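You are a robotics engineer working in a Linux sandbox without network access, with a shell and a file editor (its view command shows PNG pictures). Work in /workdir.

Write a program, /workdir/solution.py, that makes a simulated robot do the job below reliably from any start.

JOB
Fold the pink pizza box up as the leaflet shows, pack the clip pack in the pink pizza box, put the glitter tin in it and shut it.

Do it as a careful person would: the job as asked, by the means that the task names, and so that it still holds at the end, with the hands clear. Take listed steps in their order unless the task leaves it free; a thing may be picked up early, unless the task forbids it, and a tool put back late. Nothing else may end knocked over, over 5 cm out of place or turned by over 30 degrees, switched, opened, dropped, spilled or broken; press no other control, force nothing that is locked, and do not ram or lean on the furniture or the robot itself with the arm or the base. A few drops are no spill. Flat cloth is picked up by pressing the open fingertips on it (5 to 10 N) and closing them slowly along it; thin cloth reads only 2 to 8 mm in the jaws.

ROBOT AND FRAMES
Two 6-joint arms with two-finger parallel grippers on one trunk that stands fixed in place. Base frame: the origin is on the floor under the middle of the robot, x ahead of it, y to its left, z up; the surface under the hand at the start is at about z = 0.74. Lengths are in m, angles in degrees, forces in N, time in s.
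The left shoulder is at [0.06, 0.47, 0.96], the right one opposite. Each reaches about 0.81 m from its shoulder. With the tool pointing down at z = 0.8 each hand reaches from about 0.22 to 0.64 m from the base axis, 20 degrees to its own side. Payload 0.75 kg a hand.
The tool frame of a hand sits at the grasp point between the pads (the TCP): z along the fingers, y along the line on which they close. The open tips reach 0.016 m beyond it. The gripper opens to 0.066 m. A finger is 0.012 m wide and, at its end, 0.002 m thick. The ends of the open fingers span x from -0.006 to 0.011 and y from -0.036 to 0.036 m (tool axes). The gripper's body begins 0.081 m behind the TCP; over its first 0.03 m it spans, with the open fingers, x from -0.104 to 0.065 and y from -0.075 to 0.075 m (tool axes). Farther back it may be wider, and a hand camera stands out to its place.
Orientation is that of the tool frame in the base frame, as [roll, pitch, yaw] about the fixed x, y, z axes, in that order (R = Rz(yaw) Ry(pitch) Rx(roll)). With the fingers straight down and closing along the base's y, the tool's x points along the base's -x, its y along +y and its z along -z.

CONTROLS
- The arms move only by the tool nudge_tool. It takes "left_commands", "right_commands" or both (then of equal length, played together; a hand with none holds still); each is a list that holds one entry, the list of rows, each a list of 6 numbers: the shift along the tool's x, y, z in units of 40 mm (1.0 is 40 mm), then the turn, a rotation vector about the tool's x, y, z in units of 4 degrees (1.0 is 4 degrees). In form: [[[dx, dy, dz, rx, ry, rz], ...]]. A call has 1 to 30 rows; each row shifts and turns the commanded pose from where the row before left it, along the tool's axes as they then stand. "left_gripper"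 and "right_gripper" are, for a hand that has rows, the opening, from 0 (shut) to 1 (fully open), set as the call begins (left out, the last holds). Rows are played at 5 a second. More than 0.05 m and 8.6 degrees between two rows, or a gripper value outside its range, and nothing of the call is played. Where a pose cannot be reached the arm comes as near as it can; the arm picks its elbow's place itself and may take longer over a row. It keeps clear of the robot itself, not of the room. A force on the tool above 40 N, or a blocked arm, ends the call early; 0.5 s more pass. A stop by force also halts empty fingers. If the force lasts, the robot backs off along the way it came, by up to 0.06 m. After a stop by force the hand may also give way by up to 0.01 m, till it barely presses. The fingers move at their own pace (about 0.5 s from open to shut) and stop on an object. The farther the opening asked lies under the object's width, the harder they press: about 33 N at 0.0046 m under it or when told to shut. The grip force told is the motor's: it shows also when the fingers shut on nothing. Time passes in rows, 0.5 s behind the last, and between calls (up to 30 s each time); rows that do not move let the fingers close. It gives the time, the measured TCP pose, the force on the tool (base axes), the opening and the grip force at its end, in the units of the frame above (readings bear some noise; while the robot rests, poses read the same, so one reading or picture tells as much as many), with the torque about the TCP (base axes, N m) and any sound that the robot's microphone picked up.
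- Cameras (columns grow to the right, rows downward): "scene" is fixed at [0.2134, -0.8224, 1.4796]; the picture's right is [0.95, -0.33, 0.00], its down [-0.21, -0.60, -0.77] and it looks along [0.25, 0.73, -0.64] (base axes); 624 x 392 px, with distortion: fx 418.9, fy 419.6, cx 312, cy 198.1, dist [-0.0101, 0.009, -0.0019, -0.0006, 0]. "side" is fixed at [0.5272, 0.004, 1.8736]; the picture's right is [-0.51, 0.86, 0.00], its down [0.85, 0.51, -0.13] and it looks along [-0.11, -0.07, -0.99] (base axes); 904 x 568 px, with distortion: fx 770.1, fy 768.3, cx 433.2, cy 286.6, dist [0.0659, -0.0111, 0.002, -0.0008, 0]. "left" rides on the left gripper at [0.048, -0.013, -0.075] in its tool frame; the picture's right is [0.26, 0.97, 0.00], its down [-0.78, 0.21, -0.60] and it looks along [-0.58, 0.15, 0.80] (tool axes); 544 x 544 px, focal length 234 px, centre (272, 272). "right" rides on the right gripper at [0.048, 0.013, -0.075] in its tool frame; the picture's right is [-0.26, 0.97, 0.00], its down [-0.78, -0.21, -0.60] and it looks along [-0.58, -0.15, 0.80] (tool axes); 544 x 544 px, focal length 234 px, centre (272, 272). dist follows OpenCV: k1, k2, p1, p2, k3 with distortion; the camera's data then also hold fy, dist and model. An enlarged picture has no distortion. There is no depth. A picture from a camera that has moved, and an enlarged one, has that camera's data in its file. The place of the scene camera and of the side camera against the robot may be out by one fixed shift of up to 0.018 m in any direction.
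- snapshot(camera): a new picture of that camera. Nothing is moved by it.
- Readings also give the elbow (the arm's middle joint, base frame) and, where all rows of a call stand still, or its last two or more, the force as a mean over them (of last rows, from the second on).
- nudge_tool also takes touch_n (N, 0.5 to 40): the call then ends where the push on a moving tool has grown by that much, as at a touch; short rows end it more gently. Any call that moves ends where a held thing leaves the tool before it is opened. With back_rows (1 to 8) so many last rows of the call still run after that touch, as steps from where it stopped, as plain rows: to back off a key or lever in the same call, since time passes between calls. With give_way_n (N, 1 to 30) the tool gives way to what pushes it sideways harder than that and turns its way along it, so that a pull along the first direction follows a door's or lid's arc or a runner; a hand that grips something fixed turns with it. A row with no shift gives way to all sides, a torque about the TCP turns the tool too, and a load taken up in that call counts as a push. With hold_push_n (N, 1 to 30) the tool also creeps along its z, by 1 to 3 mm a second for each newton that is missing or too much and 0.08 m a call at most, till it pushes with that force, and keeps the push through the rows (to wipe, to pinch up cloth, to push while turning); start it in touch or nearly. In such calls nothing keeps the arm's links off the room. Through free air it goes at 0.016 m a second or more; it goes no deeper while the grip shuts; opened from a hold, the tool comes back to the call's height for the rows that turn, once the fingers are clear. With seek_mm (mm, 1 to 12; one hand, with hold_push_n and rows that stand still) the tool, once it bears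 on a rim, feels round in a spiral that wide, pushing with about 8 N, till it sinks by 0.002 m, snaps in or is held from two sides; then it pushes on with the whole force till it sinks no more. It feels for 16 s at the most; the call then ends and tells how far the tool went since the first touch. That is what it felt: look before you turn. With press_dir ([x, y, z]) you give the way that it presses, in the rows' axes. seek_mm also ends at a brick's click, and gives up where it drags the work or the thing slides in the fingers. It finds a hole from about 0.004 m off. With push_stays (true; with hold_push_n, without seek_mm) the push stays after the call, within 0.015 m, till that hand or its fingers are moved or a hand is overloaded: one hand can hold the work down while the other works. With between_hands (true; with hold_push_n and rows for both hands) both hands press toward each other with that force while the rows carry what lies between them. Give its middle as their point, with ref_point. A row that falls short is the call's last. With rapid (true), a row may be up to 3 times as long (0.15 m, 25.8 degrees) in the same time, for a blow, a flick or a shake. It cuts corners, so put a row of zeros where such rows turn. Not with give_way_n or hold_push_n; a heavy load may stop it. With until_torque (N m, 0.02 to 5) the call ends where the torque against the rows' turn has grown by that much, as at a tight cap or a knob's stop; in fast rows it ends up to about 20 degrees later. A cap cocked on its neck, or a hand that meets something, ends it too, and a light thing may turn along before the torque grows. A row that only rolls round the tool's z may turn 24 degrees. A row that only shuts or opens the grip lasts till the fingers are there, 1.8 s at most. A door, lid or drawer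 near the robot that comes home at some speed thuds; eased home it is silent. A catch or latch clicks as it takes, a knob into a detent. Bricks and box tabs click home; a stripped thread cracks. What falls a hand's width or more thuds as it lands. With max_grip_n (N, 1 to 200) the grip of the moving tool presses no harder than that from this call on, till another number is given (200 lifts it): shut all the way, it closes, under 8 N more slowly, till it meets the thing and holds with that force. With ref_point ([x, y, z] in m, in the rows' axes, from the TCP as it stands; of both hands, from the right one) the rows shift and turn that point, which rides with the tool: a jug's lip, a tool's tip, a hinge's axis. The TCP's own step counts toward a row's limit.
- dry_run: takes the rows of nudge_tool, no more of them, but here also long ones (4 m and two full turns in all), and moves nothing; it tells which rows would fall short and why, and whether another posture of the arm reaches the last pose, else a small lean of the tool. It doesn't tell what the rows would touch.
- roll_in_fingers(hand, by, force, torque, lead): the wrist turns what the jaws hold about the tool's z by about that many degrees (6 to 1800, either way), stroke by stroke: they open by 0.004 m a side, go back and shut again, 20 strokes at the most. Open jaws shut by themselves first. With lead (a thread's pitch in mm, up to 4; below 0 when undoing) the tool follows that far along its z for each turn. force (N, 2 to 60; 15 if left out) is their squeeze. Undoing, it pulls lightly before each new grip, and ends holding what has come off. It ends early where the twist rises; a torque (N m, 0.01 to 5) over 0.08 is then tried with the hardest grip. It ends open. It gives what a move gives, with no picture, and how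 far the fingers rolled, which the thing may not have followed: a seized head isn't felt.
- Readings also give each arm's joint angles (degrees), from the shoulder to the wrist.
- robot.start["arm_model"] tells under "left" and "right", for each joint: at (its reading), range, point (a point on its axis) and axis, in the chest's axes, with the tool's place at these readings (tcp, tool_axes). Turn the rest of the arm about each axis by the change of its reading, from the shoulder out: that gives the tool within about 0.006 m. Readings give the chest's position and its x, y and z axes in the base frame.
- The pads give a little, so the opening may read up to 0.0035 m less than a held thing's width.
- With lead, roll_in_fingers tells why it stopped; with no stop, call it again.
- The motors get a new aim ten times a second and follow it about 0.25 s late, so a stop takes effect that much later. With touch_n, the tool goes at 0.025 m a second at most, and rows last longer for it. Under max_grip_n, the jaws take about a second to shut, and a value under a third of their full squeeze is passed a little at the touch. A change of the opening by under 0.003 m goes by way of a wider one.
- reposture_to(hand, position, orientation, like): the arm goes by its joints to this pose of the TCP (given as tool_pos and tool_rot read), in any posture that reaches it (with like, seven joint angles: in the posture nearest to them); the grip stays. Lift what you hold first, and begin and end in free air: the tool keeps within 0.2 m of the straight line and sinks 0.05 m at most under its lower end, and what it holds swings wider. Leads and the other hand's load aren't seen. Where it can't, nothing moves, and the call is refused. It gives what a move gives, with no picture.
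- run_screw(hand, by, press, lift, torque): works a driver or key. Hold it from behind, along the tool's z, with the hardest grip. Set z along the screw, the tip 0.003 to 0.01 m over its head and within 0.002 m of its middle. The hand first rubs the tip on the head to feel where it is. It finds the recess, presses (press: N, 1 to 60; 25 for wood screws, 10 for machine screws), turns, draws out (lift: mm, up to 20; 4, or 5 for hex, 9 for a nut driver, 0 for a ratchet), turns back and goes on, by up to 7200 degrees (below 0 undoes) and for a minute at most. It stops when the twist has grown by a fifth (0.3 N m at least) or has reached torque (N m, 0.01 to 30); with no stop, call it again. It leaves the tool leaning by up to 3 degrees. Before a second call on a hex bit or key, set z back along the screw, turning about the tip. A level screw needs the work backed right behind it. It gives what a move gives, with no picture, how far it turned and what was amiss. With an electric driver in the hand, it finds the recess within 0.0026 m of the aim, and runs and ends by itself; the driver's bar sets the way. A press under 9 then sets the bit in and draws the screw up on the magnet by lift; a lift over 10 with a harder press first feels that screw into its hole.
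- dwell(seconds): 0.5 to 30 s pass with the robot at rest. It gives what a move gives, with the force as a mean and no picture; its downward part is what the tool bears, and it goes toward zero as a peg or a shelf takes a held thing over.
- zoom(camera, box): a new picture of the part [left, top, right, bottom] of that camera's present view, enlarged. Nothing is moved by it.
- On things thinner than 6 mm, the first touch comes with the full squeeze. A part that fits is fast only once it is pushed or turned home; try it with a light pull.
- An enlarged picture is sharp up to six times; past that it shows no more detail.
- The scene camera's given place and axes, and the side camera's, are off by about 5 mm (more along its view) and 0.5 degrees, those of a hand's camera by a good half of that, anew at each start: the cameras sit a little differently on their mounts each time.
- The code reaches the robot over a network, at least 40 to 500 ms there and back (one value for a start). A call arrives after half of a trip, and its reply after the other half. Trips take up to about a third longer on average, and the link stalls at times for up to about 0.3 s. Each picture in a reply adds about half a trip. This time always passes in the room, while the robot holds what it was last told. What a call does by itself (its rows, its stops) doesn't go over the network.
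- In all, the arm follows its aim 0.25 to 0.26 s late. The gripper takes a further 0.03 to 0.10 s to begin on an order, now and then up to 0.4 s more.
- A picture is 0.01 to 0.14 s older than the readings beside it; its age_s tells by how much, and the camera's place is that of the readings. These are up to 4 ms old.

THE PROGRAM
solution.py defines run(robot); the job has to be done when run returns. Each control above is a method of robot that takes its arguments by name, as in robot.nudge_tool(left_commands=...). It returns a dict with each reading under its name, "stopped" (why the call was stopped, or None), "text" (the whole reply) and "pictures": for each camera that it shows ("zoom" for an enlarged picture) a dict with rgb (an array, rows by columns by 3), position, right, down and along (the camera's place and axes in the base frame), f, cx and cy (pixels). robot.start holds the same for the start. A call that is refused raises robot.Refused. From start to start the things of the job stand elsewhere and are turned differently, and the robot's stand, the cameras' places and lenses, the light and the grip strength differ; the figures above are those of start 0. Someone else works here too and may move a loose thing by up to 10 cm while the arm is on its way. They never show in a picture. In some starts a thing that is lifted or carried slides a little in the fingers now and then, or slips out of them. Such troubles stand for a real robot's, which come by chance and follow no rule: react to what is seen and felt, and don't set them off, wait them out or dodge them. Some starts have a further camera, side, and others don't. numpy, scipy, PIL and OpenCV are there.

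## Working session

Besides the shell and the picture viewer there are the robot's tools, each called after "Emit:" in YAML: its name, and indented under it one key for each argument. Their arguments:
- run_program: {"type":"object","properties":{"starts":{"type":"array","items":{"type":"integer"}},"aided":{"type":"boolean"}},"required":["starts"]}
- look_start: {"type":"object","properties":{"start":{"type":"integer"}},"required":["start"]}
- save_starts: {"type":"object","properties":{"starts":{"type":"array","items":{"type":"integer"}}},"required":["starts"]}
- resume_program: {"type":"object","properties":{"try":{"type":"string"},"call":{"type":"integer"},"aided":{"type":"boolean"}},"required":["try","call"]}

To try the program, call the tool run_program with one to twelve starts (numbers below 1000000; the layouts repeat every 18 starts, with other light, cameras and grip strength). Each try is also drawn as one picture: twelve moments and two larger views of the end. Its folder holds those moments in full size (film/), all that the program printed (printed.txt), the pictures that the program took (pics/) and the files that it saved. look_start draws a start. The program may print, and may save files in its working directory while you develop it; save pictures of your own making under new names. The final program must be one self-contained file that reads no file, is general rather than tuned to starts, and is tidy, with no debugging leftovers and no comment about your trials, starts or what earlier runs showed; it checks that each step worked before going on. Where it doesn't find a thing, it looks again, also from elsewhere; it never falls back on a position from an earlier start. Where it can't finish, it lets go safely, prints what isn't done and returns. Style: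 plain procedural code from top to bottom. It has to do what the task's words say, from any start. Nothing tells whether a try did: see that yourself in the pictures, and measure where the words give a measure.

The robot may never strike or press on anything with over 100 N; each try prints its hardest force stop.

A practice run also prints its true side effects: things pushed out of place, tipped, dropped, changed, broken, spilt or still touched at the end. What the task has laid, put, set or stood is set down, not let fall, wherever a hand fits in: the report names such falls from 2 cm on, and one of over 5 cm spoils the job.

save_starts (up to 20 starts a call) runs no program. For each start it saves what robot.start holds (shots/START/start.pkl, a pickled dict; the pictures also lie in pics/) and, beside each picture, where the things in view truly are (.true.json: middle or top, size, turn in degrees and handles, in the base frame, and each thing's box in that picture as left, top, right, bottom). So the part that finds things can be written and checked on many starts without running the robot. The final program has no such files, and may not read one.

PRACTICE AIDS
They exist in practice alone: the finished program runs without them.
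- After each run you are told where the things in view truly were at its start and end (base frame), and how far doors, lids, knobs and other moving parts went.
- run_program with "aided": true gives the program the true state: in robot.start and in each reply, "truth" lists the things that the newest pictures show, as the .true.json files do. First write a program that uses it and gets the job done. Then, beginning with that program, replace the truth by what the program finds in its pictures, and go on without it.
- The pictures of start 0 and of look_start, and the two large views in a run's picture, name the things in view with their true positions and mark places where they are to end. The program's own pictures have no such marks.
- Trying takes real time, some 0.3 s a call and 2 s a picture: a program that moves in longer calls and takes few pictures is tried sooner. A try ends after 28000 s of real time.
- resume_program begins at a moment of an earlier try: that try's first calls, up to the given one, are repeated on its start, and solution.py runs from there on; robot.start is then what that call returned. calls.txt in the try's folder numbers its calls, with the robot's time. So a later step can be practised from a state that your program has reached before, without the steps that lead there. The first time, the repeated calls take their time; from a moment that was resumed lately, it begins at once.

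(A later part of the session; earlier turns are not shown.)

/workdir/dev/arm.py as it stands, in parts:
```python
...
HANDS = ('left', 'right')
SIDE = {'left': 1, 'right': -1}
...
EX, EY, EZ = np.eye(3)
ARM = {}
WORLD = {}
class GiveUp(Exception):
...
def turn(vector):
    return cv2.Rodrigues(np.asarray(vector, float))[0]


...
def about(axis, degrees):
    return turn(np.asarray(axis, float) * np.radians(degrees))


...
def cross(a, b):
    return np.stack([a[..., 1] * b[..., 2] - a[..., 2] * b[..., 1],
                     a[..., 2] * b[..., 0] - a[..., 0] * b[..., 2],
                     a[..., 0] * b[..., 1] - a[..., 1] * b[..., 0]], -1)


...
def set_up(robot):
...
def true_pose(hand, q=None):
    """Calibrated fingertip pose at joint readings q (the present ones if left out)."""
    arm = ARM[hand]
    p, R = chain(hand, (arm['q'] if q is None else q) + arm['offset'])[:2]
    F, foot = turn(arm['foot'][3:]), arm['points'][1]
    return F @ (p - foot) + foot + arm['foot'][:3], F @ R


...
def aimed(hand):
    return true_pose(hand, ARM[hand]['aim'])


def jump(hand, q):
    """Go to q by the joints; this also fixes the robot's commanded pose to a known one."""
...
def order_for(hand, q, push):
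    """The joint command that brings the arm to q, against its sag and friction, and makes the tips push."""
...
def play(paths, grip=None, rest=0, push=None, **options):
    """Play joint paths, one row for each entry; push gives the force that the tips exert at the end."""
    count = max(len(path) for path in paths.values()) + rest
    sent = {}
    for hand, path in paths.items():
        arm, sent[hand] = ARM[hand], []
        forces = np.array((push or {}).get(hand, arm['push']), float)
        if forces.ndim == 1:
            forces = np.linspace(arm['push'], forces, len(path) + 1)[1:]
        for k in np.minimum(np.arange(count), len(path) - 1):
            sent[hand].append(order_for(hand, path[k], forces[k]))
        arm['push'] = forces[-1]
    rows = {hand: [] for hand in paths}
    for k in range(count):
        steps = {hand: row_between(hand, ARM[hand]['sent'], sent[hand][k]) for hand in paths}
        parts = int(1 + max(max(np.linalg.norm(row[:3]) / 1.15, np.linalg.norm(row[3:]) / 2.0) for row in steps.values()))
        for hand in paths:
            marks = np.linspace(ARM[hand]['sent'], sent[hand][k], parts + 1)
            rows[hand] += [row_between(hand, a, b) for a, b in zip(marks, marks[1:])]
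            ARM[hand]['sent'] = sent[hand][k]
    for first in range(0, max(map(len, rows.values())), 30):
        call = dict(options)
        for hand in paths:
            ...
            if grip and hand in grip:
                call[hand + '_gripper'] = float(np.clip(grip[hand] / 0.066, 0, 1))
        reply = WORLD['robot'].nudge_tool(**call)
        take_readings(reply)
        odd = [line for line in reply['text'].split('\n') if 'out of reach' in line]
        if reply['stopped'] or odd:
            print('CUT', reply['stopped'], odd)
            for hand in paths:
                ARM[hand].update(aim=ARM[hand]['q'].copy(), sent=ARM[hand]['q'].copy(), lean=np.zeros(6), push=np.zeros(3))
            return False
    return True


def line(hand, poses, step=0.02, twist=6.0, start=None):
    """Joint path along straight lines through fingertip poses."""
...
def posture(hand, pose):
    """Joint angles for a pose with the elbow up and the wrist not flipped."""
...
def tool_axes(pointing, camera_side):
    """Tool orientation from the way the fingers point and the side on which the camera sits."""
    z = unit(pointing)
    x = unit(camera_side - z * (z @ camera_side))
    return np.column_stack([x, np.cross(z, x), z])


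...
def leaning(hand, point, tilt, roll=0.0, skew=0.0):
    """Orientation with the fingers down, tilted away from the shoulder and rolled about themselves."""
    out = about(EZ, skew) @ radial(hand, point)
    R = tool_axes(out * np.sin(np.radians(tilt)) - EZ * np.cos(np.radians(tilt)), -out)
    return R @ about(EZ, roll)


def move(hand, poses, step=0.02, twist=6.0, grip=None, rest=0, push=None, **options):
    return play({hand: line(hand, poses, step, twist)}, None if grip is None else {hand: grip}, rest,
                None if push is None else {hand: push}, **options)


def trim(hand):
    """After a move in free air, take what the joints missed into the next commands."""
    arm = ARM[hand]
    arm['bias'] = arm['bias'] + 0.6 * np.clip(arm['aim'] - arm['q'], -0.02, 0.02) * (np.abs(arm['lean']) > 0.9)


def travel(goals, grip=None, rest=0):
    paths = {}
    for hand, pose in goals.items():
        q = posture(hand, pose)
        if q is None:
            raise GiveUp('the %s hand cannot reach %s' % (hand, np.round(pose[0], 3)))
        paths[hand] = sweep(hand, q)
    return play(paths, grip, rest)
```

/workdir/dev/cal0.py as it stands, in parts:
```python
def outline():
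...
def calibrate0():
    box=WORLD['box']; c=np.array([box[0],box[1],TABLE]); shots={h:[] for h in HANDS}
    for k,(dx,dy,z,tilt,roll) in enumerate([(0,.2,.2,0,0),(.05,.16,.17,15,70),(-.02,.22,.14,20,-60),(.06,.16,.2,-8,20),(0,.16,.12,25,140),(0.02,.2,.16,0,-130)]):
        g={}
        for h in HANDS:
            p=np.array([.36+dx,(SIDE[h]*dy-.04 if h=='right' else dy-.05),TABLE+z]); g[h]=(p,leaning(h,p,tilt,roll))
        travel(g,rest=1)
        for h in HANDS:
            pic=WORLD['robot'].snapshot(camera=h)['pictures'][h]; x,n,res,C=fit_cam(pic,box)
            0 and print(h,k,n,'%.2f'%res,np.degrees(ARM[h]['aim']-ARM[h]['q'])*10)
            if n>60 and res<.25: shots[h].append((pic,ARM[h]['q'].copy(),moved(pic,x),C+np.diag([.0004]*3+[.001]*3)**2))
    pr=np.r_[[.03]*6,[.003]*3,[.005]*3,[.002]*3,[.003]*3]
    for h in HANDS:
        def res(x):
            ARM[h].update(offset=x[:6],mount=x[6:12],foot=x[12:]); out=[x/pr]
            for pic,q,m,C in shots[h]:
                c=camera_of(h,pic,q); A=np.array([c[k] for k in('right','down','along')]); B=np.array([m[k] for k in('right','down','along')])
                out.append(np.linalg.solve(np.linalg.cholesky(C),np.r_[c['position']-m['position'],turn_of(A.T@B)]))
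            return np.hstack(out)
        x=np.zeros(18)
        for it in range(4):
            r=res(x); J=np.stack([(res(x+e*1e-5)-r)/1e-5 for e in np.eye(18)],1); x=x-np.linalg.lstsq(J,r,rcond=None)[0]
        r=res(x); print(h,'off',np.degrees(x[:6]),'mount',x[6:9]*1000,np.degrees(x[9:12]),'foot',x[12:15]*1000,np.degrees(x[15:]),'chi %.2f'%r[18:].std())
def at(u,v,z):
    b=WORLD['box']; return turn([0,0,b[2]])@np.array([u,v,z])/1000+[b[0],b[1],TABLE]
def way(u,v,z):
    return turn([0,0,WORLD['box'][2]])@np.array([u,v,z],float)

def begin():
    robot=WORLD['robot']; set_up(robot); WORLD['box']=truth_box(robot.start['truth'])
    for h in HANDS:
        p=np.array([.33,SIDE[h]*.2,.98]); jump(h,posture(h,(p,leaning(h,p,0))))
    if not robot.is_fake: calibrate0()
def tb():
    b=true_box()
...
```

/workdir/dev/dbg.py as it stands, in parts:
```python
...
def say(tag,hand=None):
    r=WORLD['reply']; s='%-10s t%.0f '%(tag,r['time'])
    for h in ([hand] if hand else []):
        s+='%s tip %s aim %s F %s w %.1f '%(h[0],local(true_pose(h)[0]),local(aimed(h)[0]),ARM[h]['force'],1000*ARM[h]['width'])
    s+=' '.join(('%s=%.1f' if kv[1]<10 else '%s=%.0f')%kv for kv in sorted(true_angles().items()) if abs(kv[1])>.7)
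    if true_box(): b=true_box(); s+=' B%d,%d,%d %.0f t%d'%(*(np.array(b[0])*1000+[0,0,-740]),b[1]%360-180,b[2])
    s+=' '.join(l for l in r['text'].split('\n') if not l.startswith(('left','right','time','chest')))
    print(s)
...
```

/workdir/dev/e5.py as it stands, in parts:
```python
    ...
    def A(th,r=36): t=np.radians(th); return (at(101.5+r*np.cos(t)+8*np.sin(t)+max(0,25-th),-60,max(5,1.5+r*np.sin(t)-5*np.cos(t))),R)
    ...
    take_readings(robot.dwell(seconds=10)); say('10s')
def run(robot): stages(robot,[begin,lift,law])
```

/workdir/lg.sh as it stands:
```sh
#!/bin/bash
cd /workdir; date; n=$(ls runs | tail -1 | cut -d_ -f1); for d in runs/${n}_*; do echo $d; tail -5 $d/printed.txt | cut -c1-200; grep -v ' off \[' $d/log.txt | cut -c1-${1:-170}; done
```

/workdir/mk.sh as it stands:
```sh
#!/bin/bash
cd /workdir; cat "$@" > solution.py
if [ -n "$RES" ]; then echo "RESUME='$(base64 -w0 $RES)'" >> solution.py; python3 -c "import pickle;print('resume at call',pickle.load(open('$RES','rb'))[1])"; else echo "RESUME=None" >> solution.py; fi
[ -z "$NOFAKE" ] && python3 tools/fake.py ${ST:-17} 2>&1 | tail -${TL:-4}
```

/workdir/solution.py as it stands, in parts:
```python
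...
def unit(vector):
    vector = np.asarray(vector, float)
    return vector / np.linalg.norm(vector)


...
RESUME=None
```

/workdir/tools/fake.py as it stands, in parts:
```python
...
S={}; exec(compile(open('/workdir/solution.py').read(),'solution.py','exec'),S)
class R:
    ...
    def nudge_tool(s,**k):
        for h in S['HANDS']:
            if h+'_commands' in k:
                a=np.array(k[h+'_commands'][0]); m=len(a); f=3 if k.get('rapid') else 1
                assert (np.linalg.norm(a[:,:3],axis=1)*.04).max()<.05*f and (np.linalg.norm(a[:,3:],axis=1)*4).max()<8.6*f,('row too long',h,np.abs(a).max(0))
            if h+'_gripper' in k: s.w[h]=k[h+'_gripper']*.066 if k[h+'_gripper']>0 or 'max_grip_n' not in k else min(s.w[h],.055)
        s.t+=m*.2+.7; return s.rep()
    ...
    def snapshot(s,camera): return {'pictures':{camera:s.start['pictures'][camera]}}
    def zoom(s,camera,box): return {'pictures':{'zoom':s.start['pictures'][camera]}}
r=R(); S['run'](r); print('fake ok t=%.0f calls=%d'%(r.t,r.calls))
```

View /workdir/view/a.png

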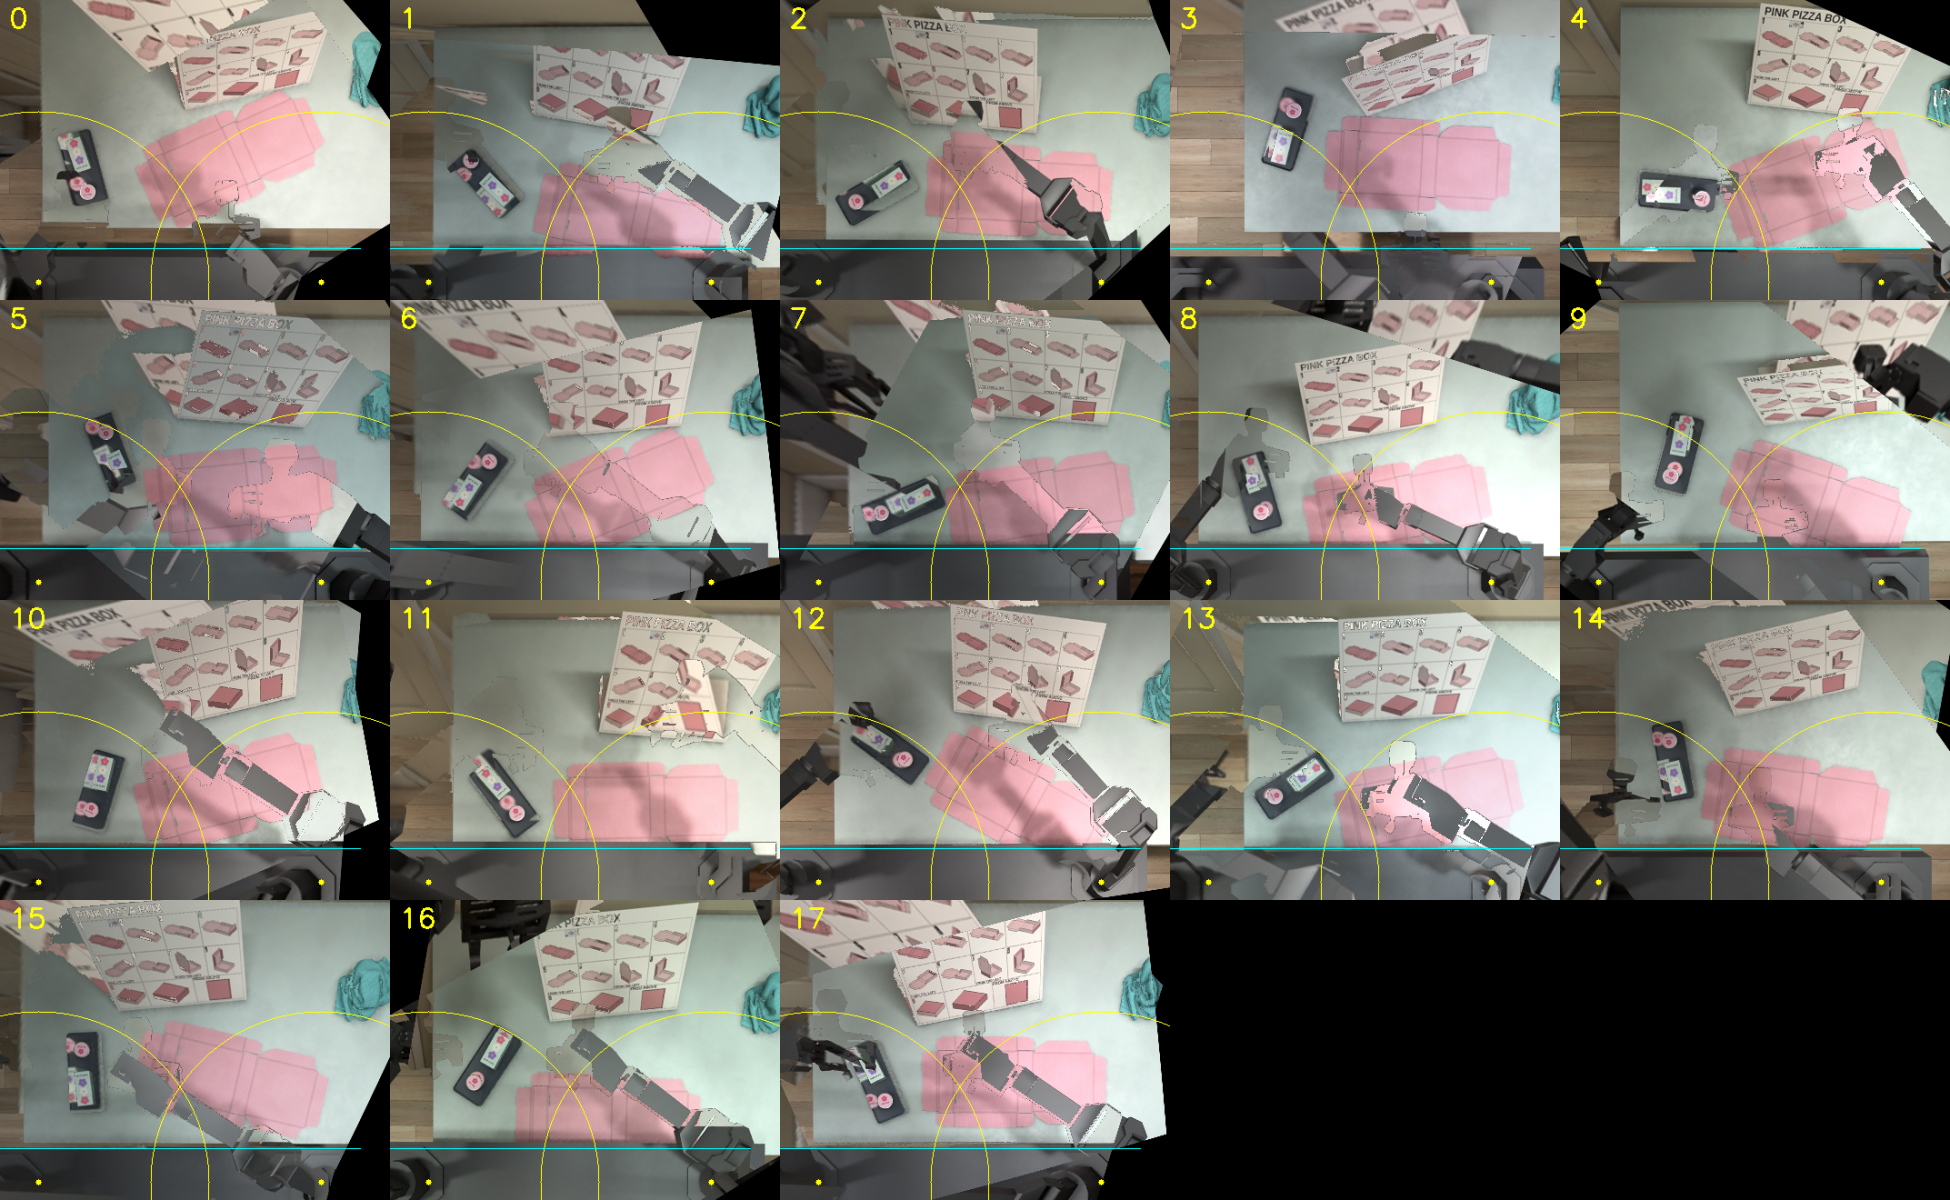

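```bash
cd /workdir
python3 - <<'E'
s=open('dev/e5.py').read()
a=s.index("    lo=10\n"); b=s.index("def run(robot)")
s=s[:a]+'''    def F(th,r=36): t=np.radians(th); return way(-np.sin(t),0,np.cos(t))*.22*np.radians(.42*th+8)/r*1000*(th>25)
    def go(ths,r=36):
        path=[];q=None;fs=[]
        for a in ths: seg=line(h,[A(a,r)],start=q); path+=seg; q=seg[-1]; fs+=[F(a,r)]*len(seg)
        play({h:path},push={h:np.array(fs)}); say('at%d'%ths[-1],h)
    go(range(10,131,10))
    for a in (145,160,170): go([a])
    move(h,[A(175)],push=[0,0,-15]); say('press',h)
    robot.snapshot(camera='scene'); robot.snapshot(camera='side')
    move(h,[A(a) for a in (160,140,120,100,80)]+[(at(135,-60,60),R)],push=[0,0,0]); say('back',h)
'''+s[b:]
open('dev/e5.py','w').write(s)
E
RES=runs/016_start17/cp_lift.pkl ./mk.sh dev/arm.py dev/model0.py dev/dbg.py dev/cal0.py dev/e5.py
```

```text
resume at call 43
fake ok t=28 calls=13
```

Emit:
resume_program:
  try: "016_start17"
  call: 43
  aided: true

```text
start 17: the program ran to its end; ended at 106 s after 15 calls; force stops 0; side effects: gift box is still touched; picture: runs/017_start17/film.png
truly, at the start (base frame, m): pink pizza box middle [0.391, -0.077, 0.741], turned 179.0 degrees; clip pack middle [0.44, 0.299, 0.754], turned -63.0 degrees; pink pizza box inside top [0.391, -0.079, 0.743], turned 179.0 degrees; glitter tin middle [0.325, 0.251, 0.754], turned -77.0 degrees; pink pizza box right side middle [0.265, -0.076, 0.741], turned to 0.0 degrees (shut 90.0, open 0.0); pink pizza box front wall middle [0.392, 0.054, 0.741], turned to -0.0 degrees (shut 90.0, open 0.0); pink pizza box right front ear middle [0.266, 0.056, 0.741], turned to -0.0 degrees (shut 90.0, open 0.0); pink pizza box back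 wall middle [0.39, -0.208, 0.741], turned to -0.0 degrees (shut 90.0, open 0.0); pink pizza box wall top middle [0.392, 0.082, 0.741], turned to -0.0 degrees (shut 90.0, open 0.0); pink pizza box right back ear middle [0.264, -0.207, 0.741], turned to 0.0 degrees (shut 90.0, open 0.0); pink pizza box left side middle [0.517, -0.078, 0.741], turned to 0.0 degrees (shut 90.0, open 0.0); pink pizza box inner wall middle [0.392, 0.109, 0.741], turned to 0.0 degrees (shut 90.0, open 0.0); goods tray middle [0.39, 0.278, 0.745], turned -67.0 degrees; pink pizza box left front ear middle [0.518, 0.054, 0.741], turned to -0.0 degrees (shut 90.0, open 0.0); pink pizza box left back ear middle [0.516, -0.209, 0.741], turned to 0.0 degrees (shut 90.0, open 0.0); pink pizza box lid middle [0.389, -0.334, 0.741], turned to 0.0 degrees (shut 90.0, open 0.0)
truly, at the end (base frame, m): pink pizza box middle [0.376, -0.085, 0.741], turned 174.0 degrees; clip pack middle [0.44, 0.299, 0.754], turned -63.0 degrees; pink pizza box inside top [0.375, -0.086, 0.743], turned 174.0 degrees; glitter tin middle [0.325, 0.251, 0.754], turned -77.0 degrees; pink pizza box front wall middle [0.388, 0.046, 0.742], turned to 0.1 degrees (shut 90.0, open 0.0); pink pizza box left side middle [0.482, -0.095, 0.765], turned to 76.6 degrees (shut 90.0, open 0.0); pink pizza box left back ear middle [0.47, -0.225, 0.765], turned to -1.3 degrees (shut 90.0, open 0.0); pink pizza box wall top middle [0.391, 0.074, 0.742], turned to -0.0 degrees (shut 90.0, open 0.0); pink pizza box inner wall middle [0.394, 0.101, 0.742], turned to -0.0 degrees (shut 90.0, open 0.0); pink pizza box left front ear middle [0.496, 0.037, 0.765], turned to -1.3 degrees (shut 90.0, open 0.0); pink pizza box right side middle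 [0.25, -0.072, 0.742], turned to 0.2 degrees (shut 90.0, open 0.0); pink pizza box right front ear middle [0.263, 0.059, 0.742], turned to 0.1 degrees (shut 90.0, open 0.0); pink pizza box back wall middle [0.363, -0.215, 0.742], turned to 0.1 degrees (shut 90.0, open 0.0); pink pizza box left lid wing middle [0.466, -0.355, 0.742], turned to 0.1 degrees (shut 90.0, open 0.0); box leaflet middle [0.711, -0.04, 0.873], turned -79.0 degrees; pink pizza box right back ear middle [0.238, -0.203, 0.742], turned to 0.1 degrees (shut 90.0, open 0.0)
truly, parts that move: pink pizza box right side turns from 90 (shut) to 0 (open) degrees: 0 at the start, 0 to 0.2 on the way, 0.2 at the end; pink pizza box front wall turns from 90 (shut) to 0 (open) degrees: -0 at the start, -0 to 0.4 on the way, 0.1 at the end; pink pizza box right front ear turns from 90 (shut) to 0 (open) degrees: -0 at the start, -0 to 0.1 on the way, 0.1 at the end; pink pizza box back wall turns from 90 (shut) to 0 (open) degrees: -0 at the start, -0 to 0.2 on the way, 0.1 at the end; pink pizza box wall top turns from 90 (shut) to 0 (open) degrees: -0 at the start, -0 to -0 on the way, -0 at the end; pink pizza box right back ear turns from 90 (shut) to 0 (open) degrees: 0 at the start, 0 to 0.1 on the way, 0.1 at the end; pink pizza box left side turns from 90 (shut) to 0 (open) degrees: 0 at the start, 0 to 138.2 on the way, 76.6 at the end; pink pizza box inner wall turns from 90 (shut) to 0 (open) degrees: 0 at the start, 0 to 0 on the way, -0 at the end
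```

```bash
cd /workdir && ./lg.sh 200
```

```text
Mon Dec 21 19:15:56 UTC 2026
runs/017_start17
hold       t89 l tip [-0.7 58.1  7. ] aim [ 0. 60.  5.] F [ 0.6 -0.6 21.8] w 0.0 far=16 B381,-83,1 -3 t0
down       t96 r tip [160.7 -60.5   4.4] aim [160. -60.   6.] F [1.3 0.6 1.4] w 0.0 far=16 B381,-83,1 -3 t0
at130      t100 r tip [ 89.7 -72.4  30.7] aim [ 84.5 -60.   32.3] F [ 9.1 -0.2  1.2] w 0.0 far=115 B376,-85,1 -5 t0
at145      t100 r tip [ 80.7 -71.3  24.9] aim [ 76.6 -60.   26.2] F [ 6.7 -0.3  2.5] w 0.0 far=134 B376,-85,1 -5 t0
at160      t101 r tip [ 84.5 -72.4  19.7] aim [ 70.4 -60.   18.5] F [10.5 -0.6 10.5] w 0.0 far=137 far_be=-3.0 far_fe=-3.0 B376,-85,1 -5 t0
at170      t102 r tip [ 87.8 -74.4  15.6] aim [ 67.4 -60.   12.7] F [12.1 -0.1 12.3] w 0.0 far=138 far_be=-7.1 far_fe=-7.1 B376,-85,1 -6 t0
press      t103 r tip [ 94.1 -80.6  10.2] aim [ 66.3 -60.    9.6] F [14.3 -0.2 16.1] w 0.0 far=138 far_be=-7.8 far_fe=-7.8 B376,-85,1 -6 t0
back       t106 r tip [135.4 -60.3  58.4] aim [135. -60.  60.] F [-3.2 -0.5  0.6] w 0.0 far=77 far_be=-1.3 far_fe=-1.3 B376,-85,1 -6 t0
CP law call 58
```

```bash
cd /workdir
cat > dev/box.py <<'E'


TABLE = 0.74
BOX = {'pose': np.zeros(3), 'angles': {}}


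def mirrored(points, side):
    return [(side * u, v) for u, v in points]


def both_halves(points):
    return points + mirrored(points, -1)[::-1]


# The blank in mm: u runs away from the robot, v toward the front wall. Parent, hinge point, hinge axis, outline.
PANELS = {
    'base': (None, None, None, both_halves([(101.5, -106.5), (101.5, 106.5)])),
    'front': ('base', (0, 106.5), (1, 0), both_halves([(101.5, 106.5), (103, 114), (103, 155.7)])),
    'top': ('front', (0, 155.7), (1, 0), both_halves([(99, 155.7), (99, 162.4)])),
    'inner': ('top', (0, 162.4), (1, 0),
              both_halves([(99, 162.4), (96, 209.5), (73, 209.5), (71, 212.5), (41, 212.5), (39, 209.5)])),
    'back': ('base', (0, -106.5), (-1, 0), both_halves([(102, -155.8), (102, -106.5)])),
    'lid': ('back', (0, -155.8), (-1, 0), both_halves([(98, -359), (98, -155.8)])),
    'flap': ('lid', (0, -359), (-1, 0), both_halves([(81, -400.5), (93, -359)]))}
for NAME, SIGN in (('far', 1), ('near', -1)):
    PANELS[NAME] = ('base', (SIGN * 101.5, 0), (0, -SIGN),
                    mirrored([(101.5, -103.2), (150.7, -103.2), (150.7, 103.2), (101.5, 103.2)], SIGN))
    PANELS[NAME + ' front ear'] = (NAME, (0, 103.2), (1, 0),
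                                   mirrored([(104.5, 103.2), (149, 103.2), (149, 143.5), (139, 163), (104.5, 163)], SIGN))
    PANELS[NAME + ' back ear'] = (NAME, (0, -103.2), (-1, 0),
                                  mirrored([(104.5, -103.2), (104.5, -159.5), (139, -159.5), (149, -139), (149, -103.2)], SIGN))
    PANELS[NAME + ' wing'] = ('lid', (SIGN * 97, 0), (0, -SIGN),
                              mirrored([(98, -162), (98, -352), (138.5, -337), (138.5, -207), (131, -191), (122, -178),
                                        (113, -168.5), (106, -163.5)], SIGN))
SIGNS = {'far': 1, 'near': -1}


def way(u, v, z):
    return turn([0, 0, BOX['pose'][2]]) @ np.array([u, v, z], float)


def at(u, v, z):
    return way(u, v, z) / 1000 + [BOX['pose'][0], BOX['pose'][1], TABLE]


def frames(pose, angles):
    """For each panel, the matrix and offset that take a point of the flat blank (mm) to the base frame."""
    found = {'base': (turn([0, 0, pose[2]]) / 1000, np.array([pose[0], pose[1], TABLE]))}
    for name, (parent, point, axis, _) in PANELS.items():
        if parent:
            (M, t), hinge, R = found[parent], np.r_[point, 1.5], about(np.r_[axis, 0], angles.get(name, 0))
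            found[name] = (M @ R, t + M @ (hinge - R @ hinge))
    return found


def on(panel, point, changes=None):
    """Where a point of the flat blank is, with the hinges as last seen but for these changes."""
    M, t = frames(BOX['pose'], {**BOX['angles'], **(changes or {})})[panel]
    return M @ np.array(point, float) + t


def project(picture, points):
    d = np.asarray(points) - np.array(picture['position'])
    z = np.maximum(d @ np.array(picture['along']), 1e-4)
    x, y = d @ np.array(picture['right']) / z, d @ np.array(picture['down']) / z
    if picture.get('dist') is not None:
        k1, k2, p1, p2, k3 = picture['dist']
        r = np.minimum(x * x + y * y, 2)
        g = 1 + k1 * r + k2 * r * r + k3 * r ** 3
        x, y = x * g + 2 * p1 * x * y + p2 * (r + 2 * x * x), y * g + p1 * (r + 2 * y * y) + 2 * p2 * x * y
    return np.stack([picture['f'] * x + picture['cx'], picture.get('fy', picture['f']) * y + picture['cy']], -1)
E
cat > dev/dbg.py <<'E'
import pickle, time, base64
np.set_printoptions(precision=1,suppress=True,linewidth=200)
TH=.003
SHORT={'right side':'near','left side':'far','right front ear':'near front ear','left front ear':'far front ear','right back ear':'near back ear','left back ear':'far back ear','front wall':'front','wall top':'top','inner wall':'inner','back wall':'back','lid':'lid','right lid wing':'near wing','left lid wing':'far wing','lid flap':'flap'}
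CEN={'base':(0,0),'back':(0,-131.2),'front':(0,131.2),'top':(0,159),'inner':(0,186.4),'lid':(0,-257.4),'far':(126,0),'near':(-126,0),'flap':(0,-379.6),'far back ear':(126,-130.7),'near back ear':(-126,-130.7),'far front ear':(126,132.4),'near front ear':(-126,132.4)}
def ab(k): return k if ' ' not in k else ''.join(w[0] for w in k.split())
def true_angles(truth=None):
    truth=truth or WORLD['reply'].get('truth',[])
    return {SHORT[t['name'][15:]]:t['now'] for t in truth if 'now' in t and t['name'][15:] in SHORT}
def true_box(truth=None):
    truth=truth or WORLD['reply'].get('truth',[])
    b=[t for t in truth if t['name']=='pink pizza box']
    return (b[0]['centre'],b[0]['yaw'],b[0]['tilt']) if b else None
def true_state(truth,known):
    a={**known,**true_angles(truth)}; b=true_box(truth); ta=true_angles(truth)
    if not b: return None,a
    F=frames([0,0,0],a); A=[(0,0)]; B=[b[0][:2]]
    for t in truth:
        k=SHORT.get(t['name'][15:]); ok=k in CEN; p=k
        while ok and p!='base': ok=p in ta; p=PANELS[p][0]
        if ok: A.append((F[k][0]@np.r_[CEN[k],1.5]+F[k][1])[:2]); B.append(t['centre'][:2])
    y0=np.radians(b[1]+360)%(2*np.pi)-np.pi
    if len(A)<4: return np.r_[b[0][:2],y0],a
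    A=np.array(A);B=np.array(B); x=A-A.mean(0); bb=B-B.mean(0)
    y=np.arctan2((x[:,0]*bb[:,1]-x[:,1]*bb[:,0]).sum(),(x*bb).sum()); y=y0+np.clip((y-y0+np.pi)%(2*np.pi)-np.pi,-.01,.01)
    return np.r_[B.mean(0)-turn([0,0,y])[:2,:2]@A.mean(0),y],a
def local(p):
    b=BOX['pose']; return turn([0,0,-b[2]])@(p-[b[0],b[1],TABLE])*1000
def say(tag,*hands):
    r=WORLD['reply']; s='%-7s t%.0f '%(tag,r['time']); I=lambda v:','.join('%.0f'%x for x in v)
    for h in hands: s+='%s %s e%s F%s w%.1f '%(h[0],I(local(true_pose(h)[0])),I(local(true_pose(h)[0])-local(aimed(h)[0])),I(turn([0,0,-BOX['pose'][2]])@ARM[h]['force']),1000*ARM[h]['width'])
    ta=true_angles(); old=WORLD.setdefault('said',{})
    s+=' '.join(('%s=%.1f' if v<10 else '%s=%.0f')%(ab(k),v) for k,v in sorted(ta.items()) if abs(v-old.get(k,0))>1)
    old.update({k:v for k,v in ta.items() if abs(v-old.get(k,0))>1})
    if true_box(): b=true_box(); s+=' B%d,%d,%.0f'%(*(np.array(b[0][:2])*1000),b[1]%360-180)+(' z%d tilt%d'%(b[0][2]*1000-741,b[2]) if b[2] or b[0][2]>.743 else '')
    s+=' '.join(l for l in r['text'].split('\n') if not l.startswith(('left','right','time','chest')))[:150]
    print(s)
_LOGF=open('log.txt','w')
def print(*a,_p=print): _p(*a,file=_LOGF,flush=True)
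class Counted:
    def __init__(s,r,n): s.r=r; s.n=n; s.start=r.start; s.Refused=r.Refused; s.is_fake=type(r).__name__=='R'
    def __getattr__(s,k):
        def f(**kw):
            s.n+=1; r=getattr(s.r,k)(**kw)
            if k=='snapshot' and not s.is_fake: pickle.dump((kw,r['pictures'],r.get('truth'),ARM,BOX),open('snap%03d.pkl'%s.n,'wb'))
            return r
        return f
def checkpoint(name):
    pickle.dump((name,WORLD['robot'].n,ARM,BOX,{k:v for k,v in WORLD.items() if k not in('robot','reply')}),open('cp_%s.pkl'%name,'wb')); print('CP',name,WORLD['robot'].n)
def stages(robot,fs):
    names=[f.__name__ for f in fs]
    if RESUME:
        name,n,a,b,w=pickle.loads(base64.b64decode(RESUME)); ARM.update(a); BOX.update(b); WORLD.update(w); fs=fs[names.index(name)+1:]
        WORLD['robot']=Counted(robot,n); WORLD['reply']=robot.start
    else: WORLD['robot']=Counted(robot,0)
    for f in fs: f(); checkpoint(f.__name__)
def shot(*cams):
    for c in cams: WORLD['robot'].snapshot(camera=c)
def look(*hands,expect=None,pose=None):
    R=WORLD['robot']
    if R.is_fake:
        BOX['angles'].update(expect or {})
        if pose is not None: BOX['pose']=np.array(pose,float)
        return
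    for c in hands+('side',):
        t=R.snapshot(camera=c).get('truth',[]); p,a=true_state(t,BOX['angles']); BOX['angles']=a
        if p is not None: BOX['pose']=p
E
python3 - <<'E'
s=open('dev/cal0.py').read()
s=s[:s.index("def at(u,v,z)")].replace("box=WORLD['box']; c=","box=BOX['pose']; c=")
s+='''def begin():
    robot=WORLD['robot']; set_up(robot); BOX['pose'],BOX['angles']=true_state(robot.start['truth'],{})
    for h in HANDS:
        p=np.array([.33,SIDE[h]*.2,.98]); jump(h,posture(h,(p,leaning(h,p,0))))
    if not robot.is_fake: calibrate0()
'''
s=s.replace("        travel(g,rest=1)\n","        for h in HANDS: jump(h,posture(h,g[h]))\n")
open('dev/cal0.py','w').write(s)
s=open('dev/arm.py').read()
s=s[:s.index("def travel(")].rstrip()+'\n'
s=s.replace("""                ARM[hand].update(aim=ARM[hand]['q'].copy(), sent=ARM[hand]['q'].copy(), lean=np.zeros(6), push=np.zeros(3))
""","""                ARM[hand].update(aim=ARM[hand]['q'].copy(), lean=np.zeros(6), push=np.zeros(3))
                ARM[hand]['sent'] = order_for(hand, ARM[hand]['aim'], np.zeros(3))
""")
open('dev/arm.py','w').write(s)
E
cat > dev/moves.py <<'E'


def lifted(pose, height):
    return np.array([pose[0][0], pose[0][1], max(pose[0][2], TABLE + height)]), pose[1]


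def rise(hand, height, grip=None):
    """Take the load off the tips and lift them straight up to this height over the table."""
    if aimed(hand)[0][2] < TABLE + height - 0.005 or grip is not None:
        move(hand, [lifted(aimed(hand), height)], step=0.025, grip=grip, push=np.zeros((1, 3)))


def fly(hand, pose, height=0.11):
    """Bring the hand through free air to this height over a pose."""
    rise(hand, height)
    q = posture(hand, lifted(pose, height))
    if q is None:
        raise GiveUp('the %s hand cannot reach %s' % (hand, np.round(pose[0], 3)))
    jump(hand, q)


def park(hand):
    point = np.array([0.33, SIDE[hand] * 0.3 - 0.08, TABLE + 0.2])
    fly(hand, (point, leaning(hand, point, 15)))


def tip_down(R):
    """How far the lowest corner of the fingertips lies under their middle."""
    return 0.001 * abs(R[2, 2]) + 0.005 * abs(R[2, 0]) + 0.002 * abs(R[2, 1])


def hold(hand, point, R, force=18, width=0.05):
    """Press the fingertips on flat card."""
    pose = (point + EZ * tip_down(R), R)
    fly(hand, pose)
    move(hand, [(pose[0] + EZ * 0.015, R), (pose[0] + EZ * 0.005, R), pose], step=0.03, grip=width)
    move(hand, [pose], push=[0, 0, -force])


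def drag(goal, spots):
    """Slide the blank to a pose, with the fingertips of both hands pressed on these spots."""
    start, paths, pushes = BOX['pose'].copy(), {}, {}
    tools = {hand: leaning(hand, at(*spots[hand], 0), 30 if hand == 'left' else 10) for hand in HANDS}
    for hand in HANDS:
        hold(hand, at(*spots[hand], 3), tools[hand], 6, 0)
    count = int(2 + (np.linalg.norm(goal[:2] - start[:2]) + 0.25 * abs(goal[2] - start[2])) / 0.012)
    for hand in HANDS:
        poses = []
        for pose in np.linspace(start, goal, count + 1)[1:]:
            BOX['pose'] = pose
            poses.append((at(*spots[hand], 3) + EZ * tip_down(tools[hand]), tools[hand]))
        paths[hand] = line(hand, poses, step=1)
        pull = poses[-1][0] - aimed(hand)[0]
        pushes[hand] = np.tile(3.5 * pull / (np.linalg.norm(pull) + 0.003) - 6 * EZ, (count, 1))
    play(paths, push=pushes)
    play({hand: line(hand, [lifted(aimed(hand), 0.11)], step=0.025) for hand in HANDS},
         push={hand: np.zeros((1, 3)) for hand in HANDS})


def jaws(inner, out, R, roll, width):
    """Pose with the inner fingertip at a point and the tool rolled about it, so that the outer fingertip lifts."""
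    spin = about(cross(out, EZ), roll)
    return inner + spin @ out * width / 2, spin @ R


def ratchet(hand, hinge, out, length, R, rolls, inset=0.005):
    """Crease a flat flap: the inner finger stands on the card by the hinge, the outer one lifts the edge, and again."""
    inner = hinge - out * inset + EZ * (0.003 + tip_down(R))
    wide = min(0.066, length + inset + 0.008)
    move(hand, [jaws(inner + EZ * 0.011, out, R, -3, wide)], step=0.03, grip=wide, rest=1)
    trim(hand)
    move(hand, [jaws(inner, out, R, -3, wide)], step=0.004)
    move(hand, [aimed(hand)], push=[0, 0, -16])
    for stroke, roll in enumerate(rolls):
        move(hand, [jaws(inner, out, R, -3 + min(stroke, 1), length + inset - 0.001)], grip=length - 0.006, max_grip_n=15, rest=1)
        width = ARM[hand]['width']
        say('grip', hand)
        poses = [jaws(inner, out, R, angle, width) for angle in np.linspace(0, roll, int(roll / 5) + 1)]
        if not move(hand, poses, push=np.array([[0, 0, -28.0]])):
            return False
        say('roll', hand)
        wide = min(0.066, width + 0.007)
        if stroke + 1 < len(rolls):
            move(hand, [jaws(inner, out, R, roll - 6, wide), jaws(inner, out, R, -2, wide)], twist=7.5, grip=wide,
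                 max_grip_n=200, push=np.array([[0, 0, -16.0]]))
    move(hand, [jaws(inner + EZ * 0.004, out, R, roll - 6, wide), jaws(inner + EZ * 0.012, out, R, 0, wide)], twist=7.5,
         grip=wide, max_grip_n=200, push=np.zeros((1, 3)))
    return True


def follow(hand, poses, forces, **options):
    """One row for each pose, with the tips pushing as given."""
    return play({hand: line(hand, poses, step=1, twist=90)}, push={hand: np.array(forces)}, **options)


def spring_moment(angle):
    """Moment (N m) with which a long crease resists on its way to this angle."""
    return 0.22 * np.radians(min(angle, 8 + 0.42 * angle))


def overfold(hand, hinge, out, length, R, start):
    """With the pad of the outer finger, carry a creased flap from its angle to its stop, and let it spring back."""
    grasp = min(0.018, length * np.sin(np.radians(start)) - 0.004)
    centre = hinge + EZ * (0.0015 + tip_down(R)) - out * 0.033
    poses, forces = [], []
    for angle in np.r_[np.arange(start, 135, 9), 135, 135]:
        cos, sin = np.cos(np.radians(angle)), np.sin(np.radians(angle))
        along, normal = out * cos + EZ * sin, EZ * cos - out * sin
        if angle < 90:
            tip, lever = along * length - EZ * grasp, length
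        else:
            tip, lever = along * (length - grasp) - normal * 0.0015, length - grasp
        poses.append((centre + tip, R))
        forces.append(normal * spring_moment(angle) / lever - along * 3 * max(cos, 0))
    forces[-1] = forces[-2] = normal * 15
    move(hand, [(poses[0][0] + out * 0.008 + EZ * 0.02, R), (poses[0][0] + out * 0.008, R)], step=0.03, grip=0.066, max_grip_n=200)
    say('behind', hand)
    follow(hand, poses, forces, rest=WORLD.get('dwell', 3))
    say('over', hand)
    move(hand, [(centre + EZ * (length - 0.012), R), (centre + out * 0.018 + EZ * (length - 0.005), R),
                (centre + out * 0.018 + EZ * 0.11, R)], step=0.025, push=np.zeros((1, 3)))
E
python3 - <<'E'
s=open('dev/arm.py').read()
s=s.replace("""        for k in np.minimum(np.arange(count), len(path) - 1):
            sent[hand].append(order_for(hand, path[k], forces[k]))""","""        for k in range(count):
            sent[hand].append(order_for(hand, path[min(k, len(path) - 1)], forces[min(k, len(forces) - 1)]))""")
open('dev/arm.py','w').write(s)
E
cat > dev/job.py <<'E'
def side_wall(name, x):
    s = SIGNS[name]
    goal = np.array([x, -0.125, 0.0])
    drag(goal, {'left': (-s * 30, 90), 'right': (0, -200)})
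    look('left', 'right', pose=goal); say('drag')
    park('left')
    R = tool_axes(-EZ, way(0, -1, 0))
    fly('right', (at(s * 127, -60, 0), R), 0.08)
    look('right')
    R = tool_axes(-EZ, way(0, -1, 0))
    ratchet('right', at(s * 101.5, -60, 0), way(s, 0, 0), 0.0492, R, (17, 33, 40))
    rise('right', 0.06)
    look('right', expect={name: 28}); say('set')
    hold('left', at(s * 10, 75, 3), tool_axes(way(0, -0.7, -1), way(0, 1, 0)))
    say('hold', 'left')
    WORLD['dwell'] = 3 if s > 0 else 25
    overfold('right', at(s * 101.5, -60, 0), way(s, 0, 0), 0.0492, R, BOX['angles'][name])
    rise('left', 0.11)
    look('left', 'right', expect={name: 75}); say('up')
def far_side(): side_wall('far', .35)
def near_side(): side_wall('near', .39)
def run(robot): stages(robot,[begin,far_side,near_side])
E
cat > b.sh <<'E'
#!/bin/bash
cd /workdir; ./mk.sh dev/arm.py dev/box.py dev/dbg.py dev/cal0.py dev/moves.py dev/job.py
E
chmod +x b.sh; TL=8 ./b.sh
```

```text
fake ok t=104 calls=63
```

```bash
cd /workdir && python3 - <<'E'
s=open('tools/fake.py').read()
s=s.replace("r=R(); S['run'](r)",'''from scipy.spatial import cKDTree
import cv2,traceback
def grid(x,y,z,d=12):
    g=np.stack(np.meshgrid(*[np.linspace(a,b,int(abs(b-a)/d)+2) for a,b in(x,y,z)]),-1).reshape(-1,3); return g*[1,1,-1]/1000
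BODY=np.vstack([grid((-30,25),(-76,76),(88,117)),grid((25,62),(-28,28),(88,112)),grid((-125,-45),(-27,27),(110,155)),grid((-45,32),(-32,32),(117,216))])
def fing(w):
    return np.array([(x,s*y,-b) for b in range(25,90,8) for x in(max(-31,-5-.384*b),0,min(24,5+.22*b)) for y in(w*500+.1*b,w*500+min(26,2+.41*b)) for s in(1,-1)])/1000
PP={}
for k,v in S['PANELS'].items():
    P=np.array(v[3],np.float32); g=np.stack(np.meshgrid(*[np.linspace(a,b,int((b-a)/7)+2) for a,b in zip(P.min(0),P.max(0))]),-1).reshape(-1,2)
    g=np.array([q for q in g if cv2.pointPolygonTest(P,tuple(map(float,q)),True)>-.1]); PP[k]=np.c_[g,np.full(len(g),1.5)]
WARN={}
def check(qs,ws):
    F=S['frames'](S['BOX']['pose'],S['BOX']['angles']); T=cKDTree(np.vstack([PP[k]@F[k][0].T+F[k][1] for k in PP]))
    where='>'.join('%s:%d'%(f.name,f.lineno) if i==0 else f.name for i,f in enumerate([f for f in traceback.extract_stack() if f.filename=='solution.py' and f.name not in('run','stages','move','follow')][::-1]))
    def warn(k,d,lim):
        if d<lim: WARN[(where,k)]=min(d,WARN.get((where,k),9))
    for i in range(max(map(len,qs.values()))):
        C={}
        for h in S['HANDS']:
            p,M=S['true_pose'](h,qs[h][min(i,len(qs[h])-1)] if h in qs else S['ARM'][h]['aim']); B=BODY@M.T+p; C[h]=np.vstack([B,fing(ws[h])@M.T+p])
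            if h in qs:
                warn(h+' table',B[:,2].min()-.74,.028); warn(h+' card',T.query(B)[0].min(),.012)
                warn(h+' robot',np.maximum(C[h][:,0]-.156,C[h][:,2]-.90).min(),.01)
                warn(h+' leaflet',((.53+(C[h][:,2]-.74)*.7-C[h][:,0])*.82).min(),.0)
        warn('hands',cKDTree(C['left']).query(C['right'])[0].min(),.03)
_play,_jump=S['play'],S['jump']
def play(paths,grip=None,*a,**k): check(paths,{**r.w,**(grip or {})}); return _play(paths,grip,*a,**k)
def jump(h,q): check({h:np.linspace(S['ARM'][h]['aim'],q,15)},r.w); return _jump(h,q)
S['play'],S['jump']=play,jump
import atexit; atexit.register(lambda:[print('  %s %s %.0f'%(k[0],k[1],v*1000)) for k,v in WARN.items()])
r=R(); S['run'](r)''')
s=s.replace("s.w[h]=k[h+'_gripper']*.066 if k[h+'_gripper']>0 or 'max_grip_n' not in k else min(s.w[h],.055)","s.w[h]=k[h+'_gripper']*.066+(.01 if k.get('max_grip_n',200)<200 else 0)")
open('tools/fake.py','w').write(s)
E
sed -i 's/TL:-4/TL:-25/' mk.sh
cat >> dev/moves.py <<'E'


def fold_ear(hand, side, end, R):
    """Sweep an ear round its hinge with the shut fingertips, as far as it goes."""
    ear, s, e = side + (' front ear' if end > 0 else ' back ear'), SIGNS[side], end
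    poses, forces = [], []
    for angle in np.r_[-15, np.arange(0, 151, 15), 160]:
        tip = on(ear, (s * 134, e * 138, -6), {ear: angle})
        poses.append((tip, R))
        forces.append(unit(on(ear, (s * 134, e * 138, 0), {ear: angle}) - tip) * max(angle, 0) / 80)
    fly(hand, poses[0], 0.1)
    move(hand, poses[:1], step=0.025, grip=0)
    follow(hand, poses[1:], forces[1:], rest=2)
    say('ear', hand)
    move(hand, [poses[-4], lifted(poses[-6], 0.1)], step=0.025, push=np.zeros((1, 3)))
E
python3 - <<'E'
s=open('dev/job.py').read()
s=s[:s.index('def run')]+'''def front_ears():
    hold('right', at(0, -50, 3), tool_axes(way(0, 0.5, -1), way(0, -1, 0)), 12)
    for side in SIGNS:
        fold_ear('left', side, 1, leaning('left', at(SIGNS[side] * 100, 100, 0), 22))
        look('left', expect={side + ' front ear': 72}); say('set')
    rise('right', 0.11); park('right')
def crease_inner():
    R = tool_axes(way(0.3, 0, -1), way(-1, 0, 0))
    fly('left', (at(0, 185, 0), R), 0.08)
    look('left')
    R = tool_axes(way(0.3, 0, -1), way(-1, 0, 0))
    ratchet('left', at(0, 162.4, 0), way(0, 1, 0), 0.0471, R, (17, 30, 32), 0.0035)
    rise('left', 0.08)
    look('left', expect={'inner': 24}); say('set')
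def run(robot): stages(robot,[begin,far_side,near_side,front_ears,crease_inner])
'''
open('dev/job.py','w').write(s)
E
./b.sh
```

```text
  File "solution.py", line 633, in crease_inner
    ratchet('left', at(0, 162.4, 0), way(0, 1, 0), 0.0471, R, (17, 30, 32), 0.0035)
    ~~~~~~~^^^^^^^^^^^^^^^^^^^^^^^^^^^^^^^^^^^^^^^^^^^^^^^^^^^^^^^^^^^^^^^^^^^^^^^^
  File "solution.py", line 543, in ratchet
    if not move(hand, poses, push=np.array([[0, 0, -28.0]])):
           ~~~~^^^^^^^^^^^^^^^^^^^^^^^^^^^^^^^^^^^^^^^^^^^^^
  File "solution.py", line 251, in move
    return play({hand: line(hand, poses, step, twist)}, None if grip is None else {hand: grip}, rest,
                       ~~~~^^^^^^^^^^^^^^^^^^^^^^^^^^
  File "solution.py", line 203, in line
    raise GiveUp('the %s hand cannot reach %s' % (hand, np.round(p2, 3)))
GiveUp: the left hand cannot reach [0.4 0.1 0.8]
  overfold:582>side_wall>far_side hands 1
  overfold:584>side_wall>far_side hands 5
  rise:474>side_wall>far_side hands 23
  fly:483>hold>drag>side_wall>near_side hands 2
  hold:500>drag>side_wall>near_side hands 3
  hold:501>drag>side_wall>near_side hands 21
  overfold:582>side_wall>near_side hands 1
  overfold:584>side_wall>near_side hands 5
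  rise:474>side_wall>near_side hands 23
  fly:483>hold>front_ears hands 2
  fold_ear:598>front_ears hands 18
  fold_ear:600>front_ears hands 30
  ratchet:543>crease_inner left card 10
```

```bash
cd /workdir && python3 - <<'E'
s=open('dev/job.py').read()
s=s.replace("tool_axes(-EZ, way(0, -1, 0))","tool_axes(way(0, 0.25, -1), way(0, -1, 0))").replace(", -60, 0)",", -70, 0)")
s=s.replace("at(s * 10, 75, 3)","at(0, 85, 3)").replace("    rise('left', 0.11)\n    look('left', 'right', expect={name: 75}); say('up')","    rise('left', 0.11)\n    look('left', 'right', expect={name: 75}); say('up'); park('left'); park('right')")
s=s.replace("way(0.3, 0, -1)","way(0.4, 0, -1)").replace("at(0, 162.4, 0)","at(-10, 162.4, 0)").replace("at(0, -50, 3), tool_axes(way(0, 0.5","at(0, -85, 3), tool_axes(way(0, 0.6")
open('dev/job.py','w').write(s)
s=open('dev/moves.py').read()
s=s.replace("[0.33, SIDE[hand] * 0.3 - 0.08, TABLE + 0.2]","[0.33, SIDE[hand] * 0.3 - 0.1, TABLE + 0.18]")
open('dev/moves.py','w').write(s)
E
./b.sh
```

```text
fake ok t=153 calls=94
  overfold:582>side_wall>far_side hands 21
  overfold:584>side_wall>far_side hands 22
  overfold:582>side_wall>near_side hands 21
  overfold:584>side_wall>near_side hands 22
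  ratchet:543>crease_inner left card 8
```

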